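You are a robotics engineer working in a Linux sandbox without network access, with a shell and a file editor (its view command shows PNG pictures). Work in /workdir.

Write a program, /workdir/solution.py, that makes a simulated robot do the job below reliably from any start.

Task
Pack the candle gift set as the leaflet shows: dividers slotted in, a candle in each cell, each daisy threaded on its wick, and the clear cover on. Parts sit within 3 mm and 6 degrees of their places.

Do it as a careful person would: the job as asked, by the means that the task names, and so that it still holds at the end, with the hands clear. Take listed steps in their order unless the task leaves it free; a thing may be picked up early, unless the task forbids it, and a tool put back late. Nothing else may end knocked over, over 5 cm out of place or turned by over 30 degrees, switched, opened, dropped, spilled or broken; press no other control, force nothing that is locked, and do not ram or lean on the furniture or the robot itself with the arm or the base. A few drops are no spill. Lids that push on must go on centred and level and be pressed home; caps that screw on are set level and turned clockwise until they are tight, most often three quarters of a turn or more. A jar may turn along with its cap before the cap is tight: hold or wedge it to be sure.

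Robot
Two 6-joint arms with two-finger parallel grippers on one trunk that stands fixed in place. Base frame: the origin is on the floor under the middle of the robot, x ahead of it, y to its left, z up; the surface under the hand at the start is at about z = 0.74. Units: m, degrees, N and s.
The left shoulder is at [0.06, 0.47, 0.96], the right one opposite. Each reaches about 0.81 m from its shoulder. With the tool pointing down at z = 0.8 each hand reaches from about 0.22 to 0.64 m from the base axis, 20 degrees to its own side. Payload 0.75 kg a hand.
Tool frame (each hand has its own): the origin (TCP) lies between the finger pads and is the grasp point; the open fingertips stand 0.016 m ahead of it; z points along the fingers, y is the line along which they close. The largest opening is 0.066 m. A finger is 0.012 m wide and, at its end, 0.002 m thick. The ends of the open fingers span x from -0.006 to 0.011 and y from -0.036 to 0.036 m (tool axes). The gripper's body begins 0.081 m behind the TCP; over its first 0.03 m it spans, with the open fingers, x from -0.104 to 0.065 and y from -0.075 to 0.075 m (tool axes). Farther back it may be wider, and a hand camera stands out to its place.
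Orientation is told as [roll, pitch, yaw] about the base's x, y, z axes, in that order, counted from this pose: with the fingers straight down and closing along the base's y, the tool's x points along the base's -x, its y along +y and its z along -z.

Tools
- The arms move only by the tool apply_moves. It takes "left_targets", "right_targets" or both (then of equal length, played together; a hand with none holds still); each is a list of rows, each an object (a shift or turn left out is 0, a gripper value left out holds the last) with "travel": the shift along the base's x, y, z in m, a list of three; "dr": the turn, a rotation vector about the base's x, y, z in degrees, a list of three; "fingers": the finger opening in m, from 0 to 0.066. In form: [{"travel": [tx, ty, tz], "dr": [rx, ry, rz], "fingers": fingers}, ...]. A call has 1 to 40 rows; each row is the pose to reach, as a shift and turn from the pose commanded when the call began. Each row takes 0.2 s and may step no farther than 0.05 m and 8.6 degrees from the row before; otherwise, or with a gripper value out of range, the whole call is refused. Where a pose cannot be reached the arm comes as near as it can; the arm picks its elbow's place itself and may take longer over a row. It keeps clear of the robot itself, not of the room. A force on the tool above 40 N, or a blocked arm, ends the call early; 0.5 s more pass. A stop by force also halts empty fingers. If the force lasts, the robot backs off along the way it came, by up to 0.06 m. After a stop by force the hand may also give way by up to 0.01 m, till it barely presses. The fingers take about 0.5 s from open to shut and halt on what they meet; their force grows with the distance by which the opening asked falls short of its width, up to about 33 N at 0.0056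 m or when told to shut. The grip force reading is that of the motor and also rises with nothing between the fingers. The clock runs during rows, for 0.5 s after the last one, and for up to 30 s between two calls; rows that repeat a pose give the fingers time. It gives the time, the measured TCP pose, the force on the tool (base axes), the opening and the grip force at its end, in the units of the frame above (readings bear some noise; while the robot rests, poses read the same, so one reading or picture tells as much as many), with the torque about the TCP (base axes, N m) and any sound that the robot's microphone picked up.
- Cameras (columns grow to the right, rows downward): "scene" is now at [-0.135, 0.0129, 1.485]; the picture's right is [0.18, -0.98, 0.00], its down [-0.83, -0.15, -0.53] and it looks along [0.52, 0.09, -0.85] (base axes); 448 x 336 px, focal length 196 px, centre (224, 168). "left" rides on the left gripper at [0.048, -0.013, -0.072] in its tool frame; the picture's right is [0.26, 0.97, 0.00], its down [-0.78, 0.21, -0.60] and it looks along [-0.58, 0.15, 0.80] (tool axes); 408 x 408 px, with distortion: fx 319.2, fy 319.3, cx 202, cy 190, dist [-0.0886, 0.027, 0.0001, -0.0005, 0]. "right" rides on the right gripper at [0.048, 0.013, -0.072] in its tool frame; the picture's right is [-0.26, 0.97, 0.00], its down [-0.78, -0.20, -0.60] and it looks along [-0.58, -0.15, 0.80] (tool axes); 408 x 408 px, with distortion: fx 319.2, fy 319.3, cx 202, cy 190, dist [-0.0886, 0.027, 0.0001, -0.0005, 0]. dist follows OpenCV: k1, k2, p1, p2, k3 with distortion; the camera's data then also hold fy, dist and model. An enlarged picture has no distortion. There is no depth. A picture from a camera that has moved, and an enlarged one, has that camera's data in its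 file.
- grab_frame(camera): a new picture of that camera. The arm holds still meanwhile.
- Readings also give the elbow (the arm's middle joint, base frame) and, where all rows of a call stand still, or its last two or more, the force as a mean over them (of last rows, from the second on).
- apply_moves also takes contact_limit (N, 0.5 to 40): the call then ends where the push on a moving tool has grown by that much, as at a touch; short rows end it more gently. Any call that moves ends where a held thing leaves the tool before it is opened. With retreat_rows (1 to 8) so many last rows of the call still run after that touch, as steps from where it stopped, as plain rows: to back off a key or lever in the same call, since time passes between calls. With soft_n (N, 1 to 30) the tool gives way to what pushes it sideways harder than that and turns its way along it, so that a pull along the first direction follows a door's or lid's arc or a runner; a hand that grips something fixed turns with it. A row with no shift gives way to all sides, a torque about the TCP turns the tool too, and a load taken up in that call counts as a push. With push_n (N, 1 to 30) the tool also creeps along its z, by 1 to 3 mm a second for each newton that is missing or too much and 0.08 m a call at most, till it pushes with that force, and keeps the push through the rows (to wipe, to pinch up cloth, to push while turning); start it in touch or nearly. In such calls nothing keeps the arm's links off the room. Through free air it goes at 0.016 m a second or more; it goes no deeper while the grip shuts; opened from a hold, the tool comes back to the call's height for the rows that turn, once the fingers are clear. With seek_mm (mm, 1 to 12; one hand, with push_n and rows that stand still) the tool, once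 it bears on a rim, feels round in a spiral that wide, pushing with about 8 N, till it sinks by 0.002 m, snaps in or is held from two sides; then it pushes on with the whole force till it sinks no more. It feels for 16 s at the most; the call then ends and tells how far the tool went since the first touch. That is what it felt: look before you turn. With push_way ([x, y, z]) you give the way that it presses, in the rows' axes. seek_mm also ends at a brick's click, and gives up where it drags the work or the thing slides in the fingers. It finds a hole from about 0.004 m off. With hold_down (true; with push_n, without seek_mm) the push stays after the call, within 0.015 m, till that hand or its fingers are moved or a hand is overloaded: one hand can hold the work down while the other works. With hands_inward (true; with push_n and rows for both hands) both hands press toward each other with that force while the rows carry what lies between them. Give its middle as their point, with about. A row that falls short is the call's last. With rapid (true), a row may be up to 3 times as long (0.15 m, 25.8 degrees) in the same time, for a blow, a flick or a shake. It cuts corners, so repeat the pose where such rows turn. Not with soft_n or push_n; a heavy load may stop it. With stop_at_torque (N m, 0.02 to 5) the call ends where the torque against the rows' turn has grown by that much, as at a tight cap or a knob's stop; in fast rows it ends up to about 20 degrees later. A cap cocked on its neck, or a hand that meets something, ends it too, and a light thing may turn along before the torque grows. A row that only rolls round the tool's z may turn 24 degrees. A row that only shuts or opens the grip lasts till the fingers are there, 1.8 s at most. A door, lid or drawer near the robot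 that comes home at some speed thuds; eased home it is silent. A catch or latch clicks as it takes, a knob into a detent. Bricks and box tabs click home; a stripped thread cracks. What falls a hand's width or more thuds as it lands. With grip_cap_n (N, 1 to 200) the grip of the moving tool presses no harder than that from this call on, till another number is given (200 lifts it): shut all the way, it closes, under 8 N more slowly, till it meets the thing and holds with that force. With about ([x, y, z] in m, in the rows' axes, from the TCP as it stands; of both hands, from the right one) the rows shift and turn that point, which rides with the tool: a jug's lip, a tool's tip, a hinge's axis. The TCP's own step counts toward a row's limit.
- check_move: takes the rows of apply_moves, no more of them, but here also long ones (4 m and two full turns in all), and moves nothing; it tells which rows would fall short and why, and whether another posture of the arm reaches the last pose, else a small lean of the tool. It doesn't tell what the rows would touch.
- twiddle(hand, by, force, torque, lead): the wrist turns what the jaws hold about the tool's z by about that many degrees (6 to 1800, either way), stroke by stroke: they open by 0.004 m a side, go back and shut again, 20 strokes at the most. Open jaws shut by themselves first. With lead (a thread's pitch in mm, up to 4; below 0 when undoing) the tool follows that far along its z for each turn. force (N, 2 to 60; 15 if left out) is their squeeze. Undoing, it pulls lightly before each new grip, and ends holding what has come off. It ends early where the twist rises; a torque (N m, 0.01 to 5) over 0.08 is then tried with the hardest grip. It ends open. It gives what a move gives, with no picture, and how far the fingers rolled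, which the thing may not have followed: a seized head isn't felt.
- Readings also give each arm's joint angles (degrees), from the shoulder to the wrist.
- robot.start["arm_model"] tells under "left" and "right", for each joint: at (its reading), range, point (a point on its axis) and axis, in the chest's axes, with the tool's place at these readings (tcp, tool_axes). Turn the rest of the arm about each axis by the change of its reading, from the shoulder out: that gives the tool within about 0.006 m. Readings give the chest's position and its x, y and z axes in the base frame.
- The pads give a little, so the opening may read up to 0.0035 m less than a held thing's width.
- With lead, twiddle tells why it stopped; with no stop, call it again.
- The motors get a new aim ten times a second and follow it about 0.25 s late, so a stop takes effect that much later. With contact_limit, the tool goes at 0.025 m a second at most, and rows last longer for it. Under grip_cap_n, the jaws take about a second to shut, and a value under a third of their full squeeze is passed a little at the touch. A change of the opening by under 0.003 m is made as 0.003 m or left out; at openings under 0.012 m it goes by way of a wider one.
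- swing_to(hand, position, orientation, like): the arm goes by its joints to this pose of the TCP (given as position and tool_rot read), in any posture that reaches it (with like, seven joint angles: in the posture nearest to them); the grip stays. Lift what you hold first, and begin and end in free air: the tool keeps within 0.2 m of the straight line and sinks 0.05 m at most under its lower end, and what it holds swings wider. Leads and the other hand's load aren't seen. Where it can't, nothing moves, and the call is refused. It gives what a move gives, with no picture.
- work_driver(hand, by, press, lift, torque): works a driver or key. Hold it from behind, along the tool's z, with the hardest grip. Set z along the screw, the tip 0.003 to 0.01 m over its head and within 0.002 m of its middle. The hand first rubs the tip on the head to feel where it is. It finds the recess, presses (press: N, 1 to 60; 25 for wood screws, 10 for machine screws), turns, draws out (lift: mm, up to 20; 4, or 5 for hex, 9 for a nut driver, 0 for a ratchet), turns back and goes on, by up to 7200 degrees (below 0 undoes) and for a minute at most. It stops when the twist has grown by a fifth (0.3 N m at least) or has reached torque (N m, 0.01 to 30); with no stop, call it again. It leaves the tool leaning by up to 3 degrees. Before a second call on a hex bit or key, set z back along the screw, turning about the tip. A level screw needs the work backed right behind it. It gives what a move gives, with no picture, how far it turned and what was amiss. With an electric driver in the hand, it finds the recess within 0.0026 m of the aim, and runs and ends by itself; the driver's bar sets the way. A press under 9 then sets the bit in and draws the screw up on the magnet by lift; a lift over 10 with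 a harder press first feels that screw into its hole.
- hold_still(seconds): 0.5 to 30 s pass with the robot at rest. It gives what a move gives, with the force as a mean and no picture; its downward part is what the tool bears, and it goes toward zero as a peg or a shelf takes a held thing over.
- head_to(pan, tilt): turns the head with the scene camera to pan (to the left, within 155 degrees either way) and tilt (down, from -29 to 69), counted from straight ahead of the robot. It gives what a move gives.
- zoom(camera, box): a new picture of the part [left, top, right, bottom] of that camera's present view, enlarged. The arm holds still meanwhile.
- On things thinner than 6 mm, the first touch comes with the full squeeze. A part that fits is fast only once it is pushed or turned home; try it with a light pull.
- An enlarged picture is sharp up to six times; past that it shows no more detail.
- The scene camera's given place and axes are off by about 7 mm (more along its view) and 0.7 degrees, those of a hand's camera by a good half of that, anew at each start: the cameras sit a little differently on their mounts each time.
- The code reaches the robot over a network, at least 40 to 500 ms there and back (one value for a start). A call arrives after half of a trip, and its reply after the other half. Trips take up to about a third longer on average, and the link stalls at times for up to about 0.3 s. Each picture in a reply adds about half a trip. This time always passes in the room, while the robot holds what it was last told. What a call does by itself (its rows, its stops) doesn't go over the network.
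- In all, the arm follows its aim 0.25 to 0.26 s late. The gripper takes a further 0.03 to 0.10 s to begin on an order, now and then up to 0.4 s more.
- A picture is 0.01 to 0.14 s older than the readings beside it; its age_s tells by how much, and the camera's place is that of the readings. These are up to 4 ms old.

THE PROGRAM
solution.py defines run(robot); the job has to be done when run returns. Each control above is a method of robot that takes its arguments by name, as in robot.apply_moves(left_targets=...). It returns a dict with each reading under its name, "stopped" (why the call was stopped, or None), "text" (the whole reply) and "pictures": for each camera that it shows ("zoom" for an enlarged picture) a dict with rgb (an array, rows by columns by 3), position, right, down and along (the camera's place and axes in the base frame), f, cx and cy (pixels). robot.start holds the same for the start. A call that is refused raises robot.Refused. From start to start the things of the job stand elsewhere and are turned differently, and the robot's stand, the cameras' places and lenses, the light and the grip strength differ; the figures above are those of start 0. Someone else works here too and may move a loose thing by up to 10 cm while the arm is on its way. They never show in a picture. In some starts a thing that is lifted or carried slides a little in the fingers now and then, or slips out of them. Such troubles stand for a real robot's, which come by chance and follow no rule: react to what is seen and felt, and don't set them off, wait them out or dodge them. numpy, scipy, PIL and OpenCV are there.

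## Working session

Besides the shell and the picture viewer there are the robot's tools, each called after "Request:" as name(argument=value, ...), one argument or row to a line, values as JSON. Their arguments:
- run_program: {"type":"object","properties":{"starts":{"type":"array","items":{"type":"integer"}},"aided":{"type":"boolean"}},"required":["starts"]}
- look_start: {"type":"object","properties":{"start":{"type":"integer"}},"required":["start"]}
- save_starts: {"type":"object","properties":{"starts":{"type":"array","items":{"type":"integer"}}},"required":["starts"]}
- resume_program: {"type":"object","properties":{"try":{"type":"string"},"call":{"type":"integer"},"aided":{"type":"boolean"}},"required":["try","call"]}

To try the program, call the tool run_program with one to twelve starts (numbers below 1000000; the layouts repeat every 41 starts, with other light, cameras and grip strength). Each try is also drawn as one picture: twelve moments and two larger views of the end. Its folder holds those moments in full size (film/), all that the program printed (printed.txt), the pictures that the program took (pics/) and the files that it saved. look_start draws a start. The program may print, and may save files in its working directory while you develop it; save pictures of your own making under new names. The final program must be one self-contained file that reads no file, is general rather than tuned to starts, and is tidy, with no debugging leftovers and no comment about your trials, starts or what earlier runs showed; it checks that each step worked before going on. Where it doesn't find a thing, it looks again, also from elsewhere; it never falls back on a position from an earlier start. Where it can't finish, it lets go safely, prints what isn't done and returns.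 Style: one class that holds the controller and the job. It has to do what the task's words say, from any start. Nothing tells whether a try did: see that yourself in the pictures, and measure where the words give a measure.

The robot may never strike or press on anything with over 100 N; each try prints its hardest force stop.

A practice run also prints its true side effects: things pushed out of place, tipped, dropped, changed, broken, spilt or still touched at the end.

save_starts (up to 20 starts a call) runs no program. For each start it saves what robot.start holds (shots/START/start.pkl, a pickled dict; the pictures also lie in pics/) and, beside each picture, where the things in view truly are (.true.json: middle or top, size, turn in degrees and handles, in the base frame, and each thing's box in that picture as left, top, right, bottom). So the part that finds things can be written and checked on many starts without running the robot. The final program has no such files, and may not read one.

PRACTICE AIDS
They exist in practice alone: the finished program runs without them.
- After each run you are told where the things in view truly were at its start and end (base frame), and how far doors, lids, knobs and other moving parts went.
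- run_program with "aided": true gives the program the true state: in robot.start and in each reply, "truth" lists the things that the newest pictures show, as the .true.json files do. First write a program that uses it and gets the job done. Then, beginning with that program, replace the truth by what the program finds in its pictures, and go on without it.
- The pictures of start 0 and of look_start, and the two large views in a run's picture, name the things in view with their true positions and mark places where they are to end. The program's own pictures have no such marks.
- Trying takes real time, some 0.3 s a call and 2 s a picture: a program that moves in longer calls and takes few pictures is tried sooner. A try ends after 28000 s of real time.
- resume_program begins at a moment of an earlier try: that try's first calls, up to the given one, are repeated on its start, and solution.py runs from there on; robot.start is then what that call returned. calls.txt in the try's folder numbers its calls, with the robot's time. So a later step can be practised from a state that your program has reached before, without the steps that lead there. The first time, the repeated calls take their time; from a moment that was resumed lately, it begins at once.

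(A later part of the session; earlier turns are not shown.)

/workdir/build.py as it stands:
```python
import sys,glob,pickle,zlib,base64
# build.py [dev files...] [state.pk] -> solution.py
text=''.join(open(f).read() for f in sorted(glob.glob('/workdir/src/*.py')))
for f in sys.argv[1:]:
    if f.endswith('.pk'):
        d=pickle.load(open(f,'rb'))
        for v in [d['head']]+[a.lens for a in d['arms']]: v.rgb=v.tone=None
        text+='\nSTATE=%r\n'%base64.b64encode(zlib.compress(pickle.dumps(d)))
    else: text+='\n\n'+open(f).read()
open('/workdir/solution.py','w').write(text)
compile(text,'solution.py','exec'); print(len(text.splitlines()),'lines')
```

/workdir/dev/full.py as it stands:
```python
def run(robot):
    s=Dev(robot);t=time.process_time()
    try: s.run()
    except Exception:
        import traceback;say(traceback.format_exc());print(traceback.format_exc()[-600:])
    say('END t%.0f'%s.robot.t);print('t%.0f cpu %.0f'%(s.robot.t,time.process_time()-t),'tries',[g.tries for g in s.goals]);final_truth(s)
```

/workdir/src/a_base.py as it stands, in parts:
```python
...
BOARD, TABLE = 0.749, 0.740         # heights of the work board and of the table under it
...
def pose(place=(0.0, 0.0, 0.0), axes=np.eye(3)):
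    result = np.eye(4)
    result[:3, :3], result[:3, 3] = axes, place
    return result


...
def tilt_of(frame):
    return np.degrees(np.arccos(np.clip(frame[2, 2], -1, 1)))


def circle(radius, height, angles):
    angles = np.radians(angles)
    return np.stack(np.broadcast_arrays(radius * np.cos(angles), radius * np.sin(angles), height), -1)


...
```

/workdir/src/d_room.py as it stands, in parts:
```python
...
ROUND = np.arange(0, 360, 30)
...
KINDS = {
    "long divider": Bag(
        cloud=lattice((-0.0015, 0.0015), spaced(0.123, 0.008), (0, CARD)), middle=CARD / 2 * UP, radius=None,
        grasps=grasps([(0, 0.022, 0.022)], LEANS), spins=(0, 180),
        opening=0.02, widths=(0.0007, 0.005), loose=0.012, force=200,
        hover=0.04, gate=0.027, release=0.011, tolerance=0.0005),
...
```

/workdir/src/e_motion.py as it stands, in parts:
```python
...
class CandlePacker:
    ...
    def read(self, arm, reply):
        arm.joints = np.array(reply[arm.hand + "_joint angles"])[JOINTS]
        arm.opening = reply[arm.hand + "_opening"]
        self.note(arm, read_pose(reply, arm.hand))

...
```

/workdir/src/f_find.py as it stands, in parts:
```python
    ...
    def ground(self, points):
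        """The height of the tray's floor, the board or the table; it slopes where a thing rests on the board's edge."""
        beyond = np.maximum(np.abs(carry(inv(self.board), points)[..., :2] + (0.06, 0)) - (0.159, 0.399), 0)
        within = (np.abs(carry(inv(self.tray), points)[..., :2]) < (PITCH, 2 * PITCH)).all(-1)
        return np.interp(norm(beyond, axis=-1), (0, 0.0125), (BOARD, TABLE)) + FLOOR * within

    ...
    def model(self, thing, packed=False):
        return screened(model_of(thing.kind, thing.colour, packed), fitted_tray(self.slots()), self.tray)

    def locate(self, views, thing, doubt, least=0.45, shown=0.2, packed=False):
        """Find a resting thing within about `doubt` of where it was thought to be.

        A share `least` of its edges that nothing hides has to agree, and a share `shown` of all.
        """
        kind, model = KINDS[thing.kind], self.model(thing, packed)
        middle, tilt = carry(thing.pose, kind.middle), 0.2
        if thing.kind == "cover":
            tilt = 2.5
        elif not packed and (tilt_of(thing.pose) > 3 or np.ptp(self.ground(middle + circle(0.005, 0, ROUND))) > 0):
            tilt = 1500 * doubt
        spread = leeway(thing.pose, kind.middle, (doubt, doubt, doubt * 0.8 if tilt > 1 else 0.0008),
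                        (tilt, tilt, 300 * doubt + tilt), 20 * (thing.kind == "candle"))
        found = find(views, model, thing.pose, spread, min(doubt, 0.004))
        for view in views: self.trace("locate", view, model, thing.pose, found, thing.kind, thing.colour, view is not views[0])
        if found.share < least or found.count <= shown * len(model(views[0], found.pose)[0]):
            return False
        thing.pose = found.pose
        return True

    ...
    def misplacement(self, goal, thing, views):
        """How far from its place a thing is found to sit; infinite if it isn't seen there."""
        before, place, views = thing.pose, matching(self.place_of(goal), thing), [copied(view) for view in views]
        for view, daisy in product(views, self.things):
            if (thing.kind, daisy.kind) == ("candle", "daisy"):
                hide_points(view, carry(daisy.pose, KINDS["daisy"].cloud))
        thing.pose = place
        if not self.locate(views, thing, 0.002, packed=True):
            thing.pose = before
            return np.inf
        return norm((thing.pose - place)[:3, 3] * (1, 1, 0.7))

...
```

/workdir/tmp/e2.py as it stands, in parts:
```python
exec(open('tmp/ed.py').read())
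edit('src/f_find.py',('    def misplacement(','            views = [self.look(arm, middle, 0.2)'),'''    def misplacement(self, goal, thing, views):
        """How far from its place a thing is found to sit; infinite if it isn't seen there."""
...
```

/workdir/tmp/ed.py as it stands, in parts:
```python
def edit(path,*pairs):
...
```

```bash
cd /workdir && cat lg.py show.py score.py; ls runs | tail -12; python3 lg.py 039_start1 300 420 | cut -c1-220
```

```text
import sys,re,glob
# lg.py RUN from_call [to_call] : the log without misses and survey tries
run=sorted(glob.glob(f'/workdir/runs/{sys.argv[1]}*'))[0];a=int(sys.argv[2]);b=int(sys.argv[3]) if len(sys.argv)>3 and sys.argv[3].isdigit() else 9999
brief='b' in sys.argv[3:];c=0;skip=False;lastscene=True
for l in open(run+'/log.txt'):
    m=re.match(r'--- c(\d+)',l)
    if m: c=int(m[1])
    if not a<=c<=b or (' miss ' in l and 'm' not in sys.argv[3:]): continue
    if l.startswith('  try'): skip=True;continue
    if skip and 'locate' in l: skip=False;continue
    if brief and not re.search('---|plan|FAILED|STOP|LOST|confirm|inspect|Stopped|Error',l): continue
    l=re.sub(r'\s+',' ',l.strip()).replace('[ ','[').replace(' ]',']')
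    if 'STOP' in l: l=l.split(';')[0]
    print(l[:330],end=' ' if brief and not re.search('FAILED|confirm',l) else '\n')
import sys,glob,cv2,numpy as np,pickle,re
# show.py run [patterns...]  (fNNN overlays or vNNN raw views)
run=sorted(glob.glob(f'/workdir/runs/{sys.argv[1]}*'))[0];ims=[];lab=[];cols=4;sz=None
for p in sorted(sys.argv[2:],key=lambda p:'=' not in p):
    if p.startswith('cols='): cols=int(p[5:]);continue
    if p.startswith('size='): sz=int(p[5:]);continue
    for f in sorted(glob.glob(f'{run}/{p}*')):
        if f.endswith('.pkl'):
            im=np.asarray(pickle.load(open(f,'rb'))['picture']['rgb'])[...,::-1];im=im[::-1,::-1] if len(im)==408 else im
        else: im=cv2.imread(f)
        if sz: im=cv2.resize(im,None,fx=sz/im.shape[1],fy=sz/im.shape[1],interpolation=cv2.INTER_AREA if sz<im.shape[1] else cv2.INTER_CUBIC)
        ims.append(im);lab.append(f.split('/')[-1][:-4])
h=max(i.shape[0] for i in ims);w=max(i.shape[1] for i in ims);M=np.zeros((h*((len(ims)+cols-1)//cols),w*min(cols,len(ims)),3),np.uint8)
for k,i in enumerate(ims):
    y,x=k//cols*h,k%cols*w;M[y:y+i.shape[0],x:x+i.shape[1]]=i;cv2.putText(M,lab[k],(x+2,y+12),0,.42,(0,255,255),1,cv2.LINE_AA)
cv2.imwrite('/workdir/tmp/a.png',M)
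import sys,glob,pickle,re,numpy as np
for run in sorted(glob.glob('/workdir/runs/%s*'%sys.argv[1])):
    log=open(run+'/log.txt').read();o=[]
    try: T=pickle.load(open(run+'/final.pk','rb'))
    except Exception: T=[]
    ld=[t for t in T if t['name']=='long divider'];sd=[t for t in T if t['name']=='short divider']
    if len(sd)==3 and ld:
        c=np.mean([t['centre'] for t in sd+ld],0);P=np.array(sorted([t['centre'] for t in sd],key=lambda p:p[1]));a=np.arctan2(P[0,0]-P[2,0],P[2,1]-P[0,1])
        R=np.array([[np.cos(a),-np.sin(a)],[np.sin(a),np.cos(a)]])
        for kind,z in (('candle',.0175),('daisy',.0365)):
            e=[]
            for t in T:
                if kind in t['name']:
                    p=(np.array(t['centre'])-c)[:2]@R;q=np.array([np.sign(p[0])*.031,np.clip(np.round((p[1]-.031)/.062),-2,1)*.062+.031])
                    e.append('%.1f%s'%(1e3*np.linalg.norm(p-q),'!' if abs(t['centre'][2]-c[2]-z)>.002 or t['tilt']>3 else ''))
            o.append(kind+' '+' '.join(e))
        o+=['cover %s %s t%s'%(((np.array(t['centre'])-c)*1e3).round(1),round((t['yaw']-np.degrees(a)+45)%90-45,1),t['tilt']) for t in T if 'cover' in t['name']]
        o.append('div z%s'%[int(t['centre'][2]*1e3+.5)-771 for t in ld+sd])
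    print(run.split('/')[-1],re.findall(r'END t\d+',log),'STOP',log.count('STOP'),'LOST',log.count('LOST'),'FAILED',re.findall(r'FAILED (\w+)',log));print('    ',' | '.join(o))
035_start6
036_start6
037_start6
038_start6
039_start1
039_start10
039_start15
039_start19
039_start3
039_start5
039_start7
039_start8
--- c305 t484
plan candle ivory left direct [-33. 31. 6.] 0
v136 locate 0.40 80 [0.36 0.27 -0.37] [0.01 0.07 -34.9]
v137 locate 0.41 83 [0.01 0.52 -0.17] [0.04 0.06 -27.62]
FAILED candle ivory 0
v138 tray 0.93 836 [-0.02 -0.02 -0.54] [-0.11 -0.02 0.01]
surveyed t496 da.te(-218, -92)T6 da.or(-213, -169) da.or(-206, 246) da.te(-200, 127) ca.li(-114, -391) co.ri(-45, 404) da.pi(-34, 191) ca.iv(-33, 31) ca.iv(-30, -355) da.pi(46, 202) lack 0 0 0
survey cpu 3
--- c319 t496
plan candle lilac right relay [-114. -391. -0.] 0
v147 locate 0.92 183 [-1.12 -0.3 0.27] [0.01 0.02 -0.39]
c322 t506 right at grasp [0.13 -0.86 -0.19] [-0.23 0.22 -0.08] lean 0 open 59.5 0.0 [1.1, -0.2, 1.6]
c323 t508 right gripped [0.21 -0.84 -0.5] [-0.15 0.15 -0.07] lean 0 open 40.6 32.8 [1.0, 0.7, 6.8]
c324 t510 right lifted [0.08 -0.68 -1.65] [-0.11 0.22 -0.02] lean 0 open 40.6 33.3 [0.3, 0.1, -4.4]
c325 t512 right hover [-0.02 -0.53 -1.02] [0.03 0.08 -0.14] lean 0 open 40.6 32.9 [-4.2, -7.1, -1.3]
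v148 held 0.88 129 [-0.32 0.31 -0.34] [0.07 0.57 -0.19]
c327 t514 right gate [-0.03 -0.37 -0.85] [-0.27 0.16 0.12] lean 1 open 40.6 32.6 [0.2, 0.9, 2.2]
v149 held 0.80 117 [-0.06 0.33 -0.14] [0.29 0.14 -0.3]
lined [-0.3 -0.1 -0.7 0.3 0.2 -0.2]
c329 t516 right sunk [-0.18 0.51 0.22] [0. -0. -0.] lean 1 open 40.6 32.8 [0.6, 0.3, 1.9]
seated [0.2 0.5 0.2 0.3 0.1 0.]
--- c332 t520
plan candle lilac left direct [-195. -224. 0.] 0
v150 locate 0.88 175 [0.47 -0.42 0.55] [-0.04 -0.12 0.08]
c337 t531 left at grasp [0.08 0.79 -0.87] [0.17 0.04 -0.2] lean 28 open 59.8 0.1 [-3.0, 5.5, 1.9]
c338 t532 left gripped [0.92 -0.09 -0.69] [0. -0.06 0.2] lean 28 open 41.2 33.1 [-3.9, 7.4, 1.3]
c339 t534 left lifted [0.76 -0.19 -3.34] [0.2 0. 0.18] lean 28 open 41.2 33.4 [1.1, -4.3, -4.7]
c340 t538 left hover [-1.52 -1.49 -1.84] [0.1 0.55 -0.2] lean 28 open 41.2 32.6 [1.6, 0.9, 1.2]
v151 tray 0.79 218 [-0.46 -0.32 -0.] [0.01 0.04 0.05]
v151 held 0.60 80 [0.87 -1.25 0.52] [-0.46 -0.09 0.01]
c342 t541 left gate [-0.48 -0.42 -1.54] [-0.08 0.52 0.21] lean 28 open 41.2 33.2 [0.2, -0.3, 2.6]
v152 held 0.61 81 [0.96 -0.83 -0.58] [0.1 -0.14 0.82]
lined [-1. -0.3 -2.4 0.4 0.2 1.]
c344 t542 left sunk [-0.88 -1.02 0.69] [-0. -0. 0.] lean 27 open 41.2 32.9 [0.2, 0.3, 0.6]
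seated [-1.3 0.3 0.7 0.4 0.1 0.]
v153 tray 0.79 330 [0.15 -0.15 -0.1] [0.04 0.01 -0.01]
v153 locate 0.80 75 [-2. 0.17 -0.23] [0.07 -0.1 -0.61]
confirm 2.0 [-0.9 1.8 -0.2 -0.1 -0.1 0.]
FAILED candle lilac 0
v154 tray 0.90 752 [0.24 0.51 -0.48] [-0.09 -0.02 -0.02]
surveyed t551 da.te(-218, -92)T6 da.or(-212, -169) da.or(-206, 246) da.te(-199, 127) co.ri(-45, 404) da.pi(-34, 191) ca.iv(-33, 31) ca.li(-33, 93) ca.iv(-30, -355) da.pi(46, 202) lack 0 0 0
survey cpu 3
--- c359 t551
plan candle ivory left direct [-33. 31. 6.] 0
v163 locate 0.44 90 [0.38 0.24 -0.74] [-0.03 -0.04 32.61]
v164 locate 0.45 92 [0.39 0.25 -0.57] [0. 0.06 -30.31]
FAILED candle ivory 1
v165 tray 0.92 757 [0.02 -0.03 -0.49] [-0.1 -0.02 0.]
surveyed t565 da.te(-218, -92)T6 da.or(-212, -169) da.or(-206, 246) da.te(-199, 127) co.ri(-46, 404) da.pi(-33, 191) ca.li(-33, 93) ca.iv(-33, 31) ca.iv(-30, -355) da.pi(46, 202) lack 0 0 0
survey cpu 3
--- c373 t565
plan candle ivory left direct [-33. 31. 6.] 0
v174 locate 0.75 150 [0.18 0.34 -0.37] [-0.05 -0.02 0.36]
c376 t575 left at grasp [-0.63 0.88 -0.49] [0.31 0.15 0.3] lean 8 open 60.0 0.0 [1.2, 0.1, 2.6]
c377 t576 left gripped [-0.73 0.78 -0.79] [0.3 0.15 -0.] lean 8 open 40.7 33.4 [1.0, 0.6, 5.2]
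c378 t578 left lifted [-0.12 0. -2.5] [0.28 0.44 -0.2] lean 8 open 40.7 33.0 [0.4, -0.3, -4.3]
c379 t582 left hover [-1.55 0.19 -1.42] [0.14 0.29 -0.15] lean 8 open 40.7 32.9 [0.0, 0.0, 1.0]
v175 tray 0.75 109 [-0.65 -0.1 -0.45] [0.07 -0.01 0.1]
v175 held 0.61 87 [0.7 -0.55 0.02] [0.14 -0.39 0.02]
c383 t590 left gate [0.41 -1.08 0.19] [0.06 0.41 0.08] lean 8 open 40.7 33.1 [1.1, -0.1, 2.2]
v176 held 0.69 98 [0.37 -0.1 -0.19] [0.01 -0.3 -0.]
lined [-0.4 -0.4 0. 0.2 -0. 0.1]
c385 t591 left sunk [0.58 -1.18 0.41] [-0. -0. -0.] lean 8 open 40.7 32.6 [1.0, -0.7, 3.4]
seated [-1. -0.9 0.4 0.1 0. 0.]
v177 tray 0.60 96 [-0.32 1.36 1.01] [-0.01 0.28 0.02]
v177 locate 0.97 91 [0.3 -1.69 0.43] [-0.03 -0.09 -0.46]
confirm 1.7 [-1.5 -0.7 0.4 -0.1 0. 0.]
--- c389 t596
plan candle lilac left direct [-33. 93. 5.] 0
v178 locate 0.64 131 [-0.19 0.18 0.12] [0.01 -0.05 -1.43]
v179 tray 0.73 255 [0.76 -1.47 -0.59] [0.07 0.01 0.02]
v179 locate 0.82 77 [-2.2 0.56 0.34] [-0.01 -0.02 -2.28]
confirm 2.3 [-0.7 2.2 0.3 -0. -0. 0.]
c393 t603 left at grasp [-1.53 -0.35 -1.07] [0.01 0.47 -0.17] lean 0 open 59.8 0.1 [2.0, 0.0, 2.0]
c394 t604 left gripped [-1.13 -0.51 -1.59] [0.14 0.18 -0.16] lean 0 open 40.3 32.9 [-2.1, 1.2, 4.1]
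c395 t606 left lifted [-0.62 -0.54 -1.87] [0.09 -0.08 -0.12] lean 0 open 40.3 32.9 [1.9, -1.4, -4.8]
c396 t613 left hover [-0.59 0.52 -0.98] [0.12 0.08 0.03] lean 0 open 40.3 32.9 [0.6, -0.7, 1.4]
v180 tray 0.80 172 [-0.33 0.62 -0.51] [-0.06 -0.11 -0.01]
v180 held 0.84 119 [-0.64 0.18 0.16] [-0.17 0.37 1.57]
c398 t616 left gate [-0.24 0.42 -0.67] [-0.08 0.2 0.09] lean 1 open 40.3 32.5 [0.0, -1.3, 1.8]
v181 held 0.85 120 [-0.05 -0.2 0.07] [-0.19 0.06 0.1]
lined [-0.3 0.8 -0.5 -0. -0.2 0.2]
c400 t618 left sunk [-0.84 0.38 0.81] [-0. 0. 0.] lean 0 open 40.3 33.0 [0.7, -0.1, 4.0]
seated [0.1 -0.9 0.8 -0.1 -0.4 -0.]
v182 tray 0.81 184 [0.16 -0.08 -0.64] [-0.06 -0.06 0.03]
v182 locate 0.79 74 [0.43 -0.08 1.5] [0.05 0.02 2.52]
confirm 1.1 [-0.1 0.4 1.5 -0. 0. -0.]
--- c404 t623
plan candle ivory right relay [-30. -355. -0.] 0
v183 locate 0.04 9 [-3.78 11.3 0.1] [0. 0. -17.1]
v184 locate 0.03 5 [-10.01 16.57 0.1] [0. -0. -35.98]
FAILED candle ivory 2
v185 tray 0.88 710 [0.31 -0.3 -0.38] [-0.07 -0.03 -0.14]
surveyed t639 da.te(-218, -92)T6 da.or(-212, -169) da.or(-206, 246) da.te(-199, 127) co.ri(-46, 404) da.pi(-33, 191) da.pi(46, 202) ca.iv(-52, -287) lack 0 0 0
survey cpu 5
--- c420 t639
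plan candle ivory left direct [-52. -287. -0.] 0
v194 locate 0.79 153 [-0.48 -0.16 1.03] [-0.08 -0.04 -0.18]
c423 t652 left at grasp [0.18 0.07 -1.21] [0.13 -0.11 0.08] lean 35 open 60.0 0.0 [-1.9, 3.3, 1.6]
c424 t653 left gripped [0.38 -0.63 -0.62] [0.04 -0.16 0.08] lean 35 open 41.5 33.0 [-2.3, 5.4, 1.6]
c425 t655 left lifted [0.18 -0.33 -6.1] [0.37 0.25 0.09] lean 35 open 41.5 32.7 [2.4, -3.5, -5.9]
c426 t659 left hover [-0.78 0.86 -1.87] [0.39 0.32 0.34] lean 35 open 41.5 32.8 [-0.3, -1.3, 0.5]
v195 tray 0.89 79 [-0.15 0.25 0.32] [-0.12 -0.08 0.11]
v195 held 0.65 82 [0.55 -0.13 0.43] [-0.12 -0.06 -0.03]
c429 t664 left gate [-0.56 0.39 -0.61] [0.56 0.12 0.29] lean 35 open 41.5 33.6 [0.4, -0.4, 1.9]
v196 held 0.61 77 [0.19 -0.04 -0.07] [-0.07 -0.03 0.11]
lined [0.9 0.4 -0.9 -0. -0.5 0.4]
c431 t666 left sunk [-0.06 0.74 0.59] [0. 0. -0.] lean 35 open 41.5 33.4 [0.0, 0.4, 1.4]
seated [0.7 -0.1 0.6 -0.1 -0.5 0.]
v197 tray 0.78 131 [-0.05 -0.06 0.23] [-0.12 -0.11 0.04]
v197 locate 0.86 77 [-0.23 0.74 -0.01] [0.09 0.09 -1.3]
confirm 0.8 [0.8 0. -0. 0.1 -0.1 0.]
v198 tray 0.88 676 [0.27 -0.16 -0.46] [-0.08 -0.03 -0.15]
surveyed t675 da.te(-218, -92)T6 da.or(-212, -169) da.or(-206, 246) da.te(-199, 127) co.ri(-46, 404) da.pi(-33, 191) da.pi(46, 202) lack 0 0 0
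survey cpu 3
```

```bash
cd /workdir && python3 show.py 039_start1 'f*_v136_*' 'f*_v137_*' 'f*_v163_*' 'f*_v174_*' cols=4 size=408; python3 lg.py 039_start7 150 175 | cut -c1-220; python3 lg.py 039_start7 440 500 | cut -c1-220; python3 lg.py 039_start15 345 360 | cut -c1-220
```

```text
--- c159 t292
plan candle lilac left direct [-28. -210. -0.] 0
v090 locate 0.12 22 [-0.76 -4.16 0.51] [-0.05 -0.1 37.16]
v091 locate 0.16 30 [18.31 20.63 -1.4] [-0.06 -0. 4.47]
FAILED candle lilac 0
v092 tray 0.89 1146 [0.06 -0.04 -0.64] [-0.1 0.03 -0.01]
surveyed t311 da.te(-219, -24)T37 da.pi(-200, -245) da.pi(-197, 200) da.or(-179, -197) ca.iv(-113, -210) da.te(-110, -346) da.or(-74, 179) ca.iv(-72, -281) co.ri(-47, 379) ca.li(-13, -278) ca.iv(16, -397) ca.iv(65, -200)
survey cpu 12
--- c173 t311
plan candle ivory right direct [-113. -210. 0.] 0
v101 locate 0.84 167 [-0.41 -0.39 0.11] [0.02 -0.05 -0.06]
c176 t334 right at grasp [-0.12 -0.62 -1.27] [-0.06 0.05 0.01] lean 28 open 60.1 0.2 [-2.7, -4.0, 1.4]
c177 t336 right gripped [0.22 0.05 -0.96] [0.09 -0.09 0.11] lean 28 open 41.3 33.3 [-3.7, -3.1, 2.6]
c178 t337 right lifted [-0.53 0.13 -3.48] [0.09 0.05 0.24] lean 28 open 41.3 32.9 [-0.5, 1.3, -5.1]
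c179 t341 right hover [0.04 -2.21 -3.07] [-0.49 0.35 -0.28] lean 28 open 41.3 32.8 [-0.2, -0.1, 1.3]
v102 tray 0.82 269 [-0.67 0.16 0.21] [-0.07 0.11 0.06]
v102 held 0.62 81 [1.1 1.29 0.05] [0.41 -0.16 0.03]
c183 t350 right gate [-0.24 -0.07 -2.28] [-0.73 0.62 0.01] lean 28 open 41.3 32.8 [-3.7, -4.9, 0.9]
v103 held 0.72 94 [-0.12 0.13 -0.13] [0.04 0.23 0.06]
lined [-1.4 -0.6 -2.5 -0.3 1.1 0.]
c185 t351 right sunk [-0.16 0.19 2.14] [0. 0. -0.] lean 27 open 41.3 32.8 [0.4, -0.9, 0.9]
seated [-0.1 0.2 2.1 -0.1 0.9 0.]
v104 tray 0.81 523 [-0.25 -0.34 0.39] [-0. 0.04 0.01]
v104 locate 0.92 85 [-0.8 -0.74 0.2] [-0.03 0.07 -0.38]
confirm 1.1 [-1.1 -0.3 0.2 0. 0.1 0.]
--- c441 t818
plan candle lilac left direct [-195. -90. 1.] 0
v189 locate 0.87 178 [-0.52 -0.75 0.25] [-0.02 -0.04 0.03]
c444 t826 left at grasp [0.76 0.79 0.65] [0.38 0.17 -0.13] lean 0 open 60.1 0.0 [0.5, -0.7, 1.5]
c445 t827 left gripped [0.4 0.61 -1.06] [0.3 0.11 -0.01] lean 0 open 40.6 32.5 [0.8, -0.9, 6.6]
c446 t829 left lifted [0.65 0.37 -2.34] [0.39 0.14 -0.18] lean 0 open 40.2 33.3 [0.0, -1.5, -4.6]
c447 t834 left hover [-0.89 -0.13 -0.99] [0.14 0.32 0.01] lean 0 open 40.2 32.7 [0.5, -0.7, 1.2]
v190 tray 0.73 154 [0.03 0.2 0.13] [-0.05 0.16 0.06]
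v190 held 0.83 119 [0. -0.33 0.07] [-0.51 0.15 -0.02]
c449 t838 left gate [0.52 0.68 -0.92] [0.16 0.41 -0.04] lean 0 open 40.2 32.6 [0.2, -0.8, 0.2]
v191 held 0.70 100 [0.18 0.15 -0.23] [0.05 -0.16 -0.08]
lined [0.2 -0.8 -1.4 -0.1 -0.3 -0.1]
c451 t840 left sunk [0.94 0.56 1.44] [0. 0. -0.] lean 1 open 40.2 32.7 [0.8, -0.9, 1.9]
seated [-0.8 -0.8 1.4 -0.1 -0.2 0.]
v192 tray 0.76 147 [0.22 0.19 0.1] [-0.2 0.18 0.06]
v192 locate 0.76 71 [0.56 0.61 0.05] [0.12 0.07 0.95]
confirm 0.8 [-0.4 -0.7 0.1 -0.1 -0.1 0.]
v193 tray 0.85 706 [-0.06 -0.44 -0.56] [-0.1 -0.05 -0.07]
inspect candle lilac 2.9
surveyed t851 ca.li(-28, 94) da.te(-219, -24)T39 da.pi(-200, -245) da.pi(-196, 200) da.or(-178, -197) da.te(-109, -346) da.or(-74, 179) co.ri(-47, 379) lack 0 0 0
survey cpu 3
--- c466 t851
plan candle lilac left direct [-28. 94. 4.] 0
v202 locate 0.26 54 [-4.51 0.52 -0.35] [0.1 -0.03 -13.82]
v203 locate 0.23 46 [-4.89 0.74 0.39] [0.03 -0.03 -13.88]
FAILED candle lilac 1
v204 tray 0.85 718 [0.01 -0.04 -0.51] [-0.09 -0.05 0.01]
surveyed t867 da.te(-219, -25)T39 da.pi(-200, -245) da.pi(-196, 200) da.or(-178, -197) da.te(-109, -346) da.or(-74, 179) co.ri(-47, 379) ca.li(-30, 94) lack 0 0 0
survey cpu 3
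--- c480 t867
plan candle lilac left direct [-30. 94. 4.] 0
v213 locate 0.35 71 [-1.3 0.28 -0.43] [0.03 0.08 -2.35]
v214 locate 0.28 58 [-1.32 0.32 -0.33] [-0.02 0.02 -1.41]
FAILED candle lilac 2
v215 tray 0.85 720 [0.03 -0. -0.54] [-0.1 -0.05 -0.01]
surveyed t884 da.te(-219, -25)T39 da.pi(-199, -245) da.pi(-196, 200) da.or(-178, -197) da.te(-109, -346) da.or(-74, 179) co.ri(-47, 379) ca.li(-30, 94) lack 0 0 0
survey cpu 3
--- c494 t884
plan candle lilac left direct [-30. 94. 4.] 0
v224 locate 0.78 156 [-0.36 -0.11 0.61] [-0.01 -0.04 -1.94]
v225 tray 0.85 300 [-0.23 -0.09 -0.2] [0.08 0.02 0.02]
v225 locate 0.73 69 [1.15 0.67 -0.09] [-0.06 -0.01 -1.19]
confirm 1.3 [-1. -0.9 -0.1 0.1 0. 0.]
--- c497 t894
plan daisy orange right direct [-178. -197. -1.] 0
v226 locate 0.86 87 [0.05 0.1 0.65] [0.02 -0.04 -0.01]
c502 t907 right at grasp [-0.43 0.62 1.03] [0.07 -0.26 -0.14] lean 28 open 37.8 0.2 [-3.6, -3.8, 5.2]
c503 t909 right gripped [1.6 1.43 1.15] [0.27 -0.24 -0.34] lean 28 open 26.1 12.8 [-1.0, -2.1, 3.3]
c504 t910 right lifted [1.59 1.83 -0.57] [0.17 -0.07 -0.37] lean 28 open 26.1 12.3 [0.8, -0.1, -3.8]
c505 t912 right hover [-0.21 -0.82 -1.33] [-0.08 -0.13 -0.09] lean 28 open 26.1 12.3 [-5.7, -7.9, -0.3]
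v227 held 0.62 62 [1.39 0.96 0.15] [0.67 -0.7 0.01]
v227 tray 0.82 238 [-0.39 0.09 0.16] [-0.05 0.07 0.03]
v227 locate 0.90 85 [-0.62 -0.65 0.23] [-0.01 -0.05 -0.14]
c507 t916 right gate [0.02 0.06 -0.05] [-0.1 0.38 -0.18] lean 27 open 26.1 12.3 [-0.2, 2.1, 2.3]
v228 held 0.60 61 [0.77 0.52 -0.53] [0.62 -0.65 -0.]
lined [0.4 -0.3 -0.6 0.3 -0.4 -0.3]
c509 t918 right sunk [-0.02 0.06 7.61] [-0. 0. 0.] lean 27 open 26.1 12.2 [-0.2, 1.4, 1.9]
seated [-0. 0.1 7.6 0.4 -0.4 -0.]
v229 tray 0.83 262 [-0.18 -0.02 0.25] [-0.06 0.05 -0.04]
v229 locate 0.91 48 [-0.74 -0.8 0.27] [-0.02 0.02 0.39]
v229 locate 0.65 65 [0.25 0.53 -0.6] [-0.01 0.02 -0.]
confirm 0.7 [0.4 0.4 -0.6 -0. 0. -0.]
--- c350 t630
plan candle lilac right relay [-18. -356. -0.] 0
v148 locate 0.06 12 [2.64 -13.73 0.22] [0. -0.02 -22.84]
v149 locate 0.04 9 [-1.87 -14.58 0.52] [-0.01 -0.01 -4.5]
FAILED candle lilac 0
v150 tray 0.91 741 [0.2 -1.04 -0.29] [-0.07 -0.05 -0.15]
surveyed t646 da.or(-218, 266) da.pi(-201, 115) da.te(-195, -90) da.pi(-191, 193) da.or(-184, 65) da.te(-83, 203) co.ri(-8, 406) ca.li(-106, -320) lack 0 0 0
survey cpu 5
```

View /workdir/tmp/a.png

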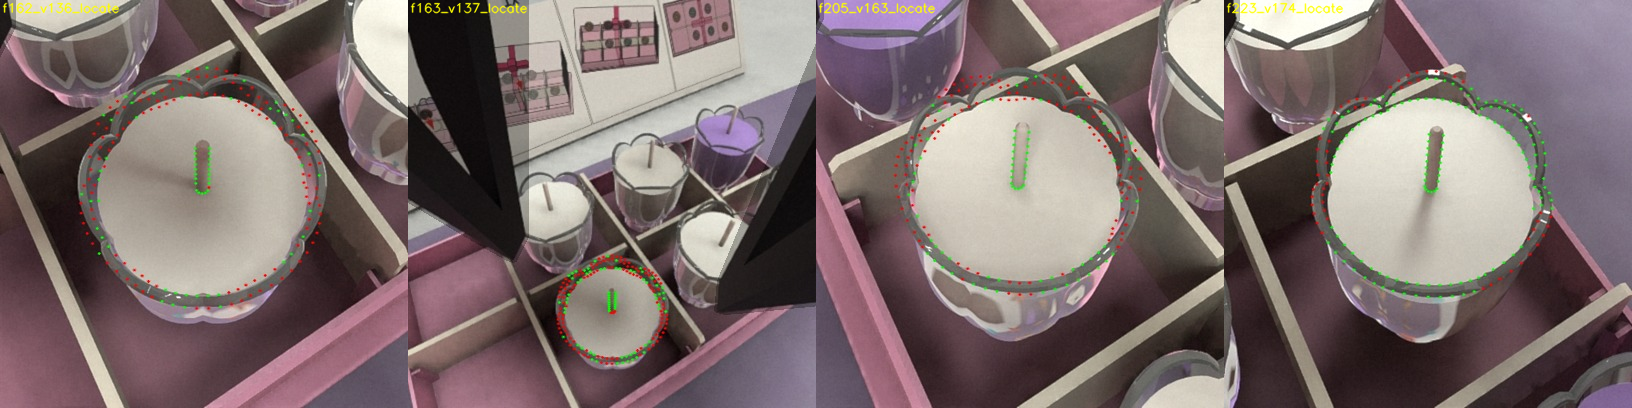

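```bash
cd /workdir && cat tmp/ed.py; cp -r src tmp/src_039; cat > tmp/e1.py <<'EOF'
exec(open('/workdir/tmp/ed.py').read())
edit('src/f_find.py',
'def locate(self, views, thing, doubt, least=0.45, shown=0.2, packed=False):','def locate(self, views, thing, doubt, least=0.45, shown=0.2):',
'''        kind, model = KINDS[thing.kind], self.model(thing, packed)
''','''        kind, model = KINDS[thing.kind], self.model(thing, self.ground(thing.pose[:3, 3]) > BOARD)
''',
'elif not packed and (tilt_of(thing.pose) > 3 or np.ptp(self.ground(middle + circle(0.005, 0, ROUND))) > 0):',
'elif tilt_of(thing.pose) > 3 or np.ptp(self.ground(middle + circle(0.005, 0, ROUND))) > 0:',
'if not self.locate(views, thing, 0.002, packed=True):','if not self.locate(views, thing, 0.002):')
EOF
python3 tmp/e1.py && python3 build.py dev/base.py dev/full.py
```

```text
def edit(path,*pairs):
    p='/workdir/'+path;s=open(p).read()
    for a,b in zip(pairs[::2],pairs[1::2]):
        if isinstance(a,tuple):
            i=s.index(a[0]);j=s.index(a[1],i) if a[1] else len(s);s=s[:i]+b+s[j:]
        else:
            assert s.count(a)==1,(path,a,s.count(a));s=s.replace(a,b)
    open(p,'w').write(s)
1696 lines
```

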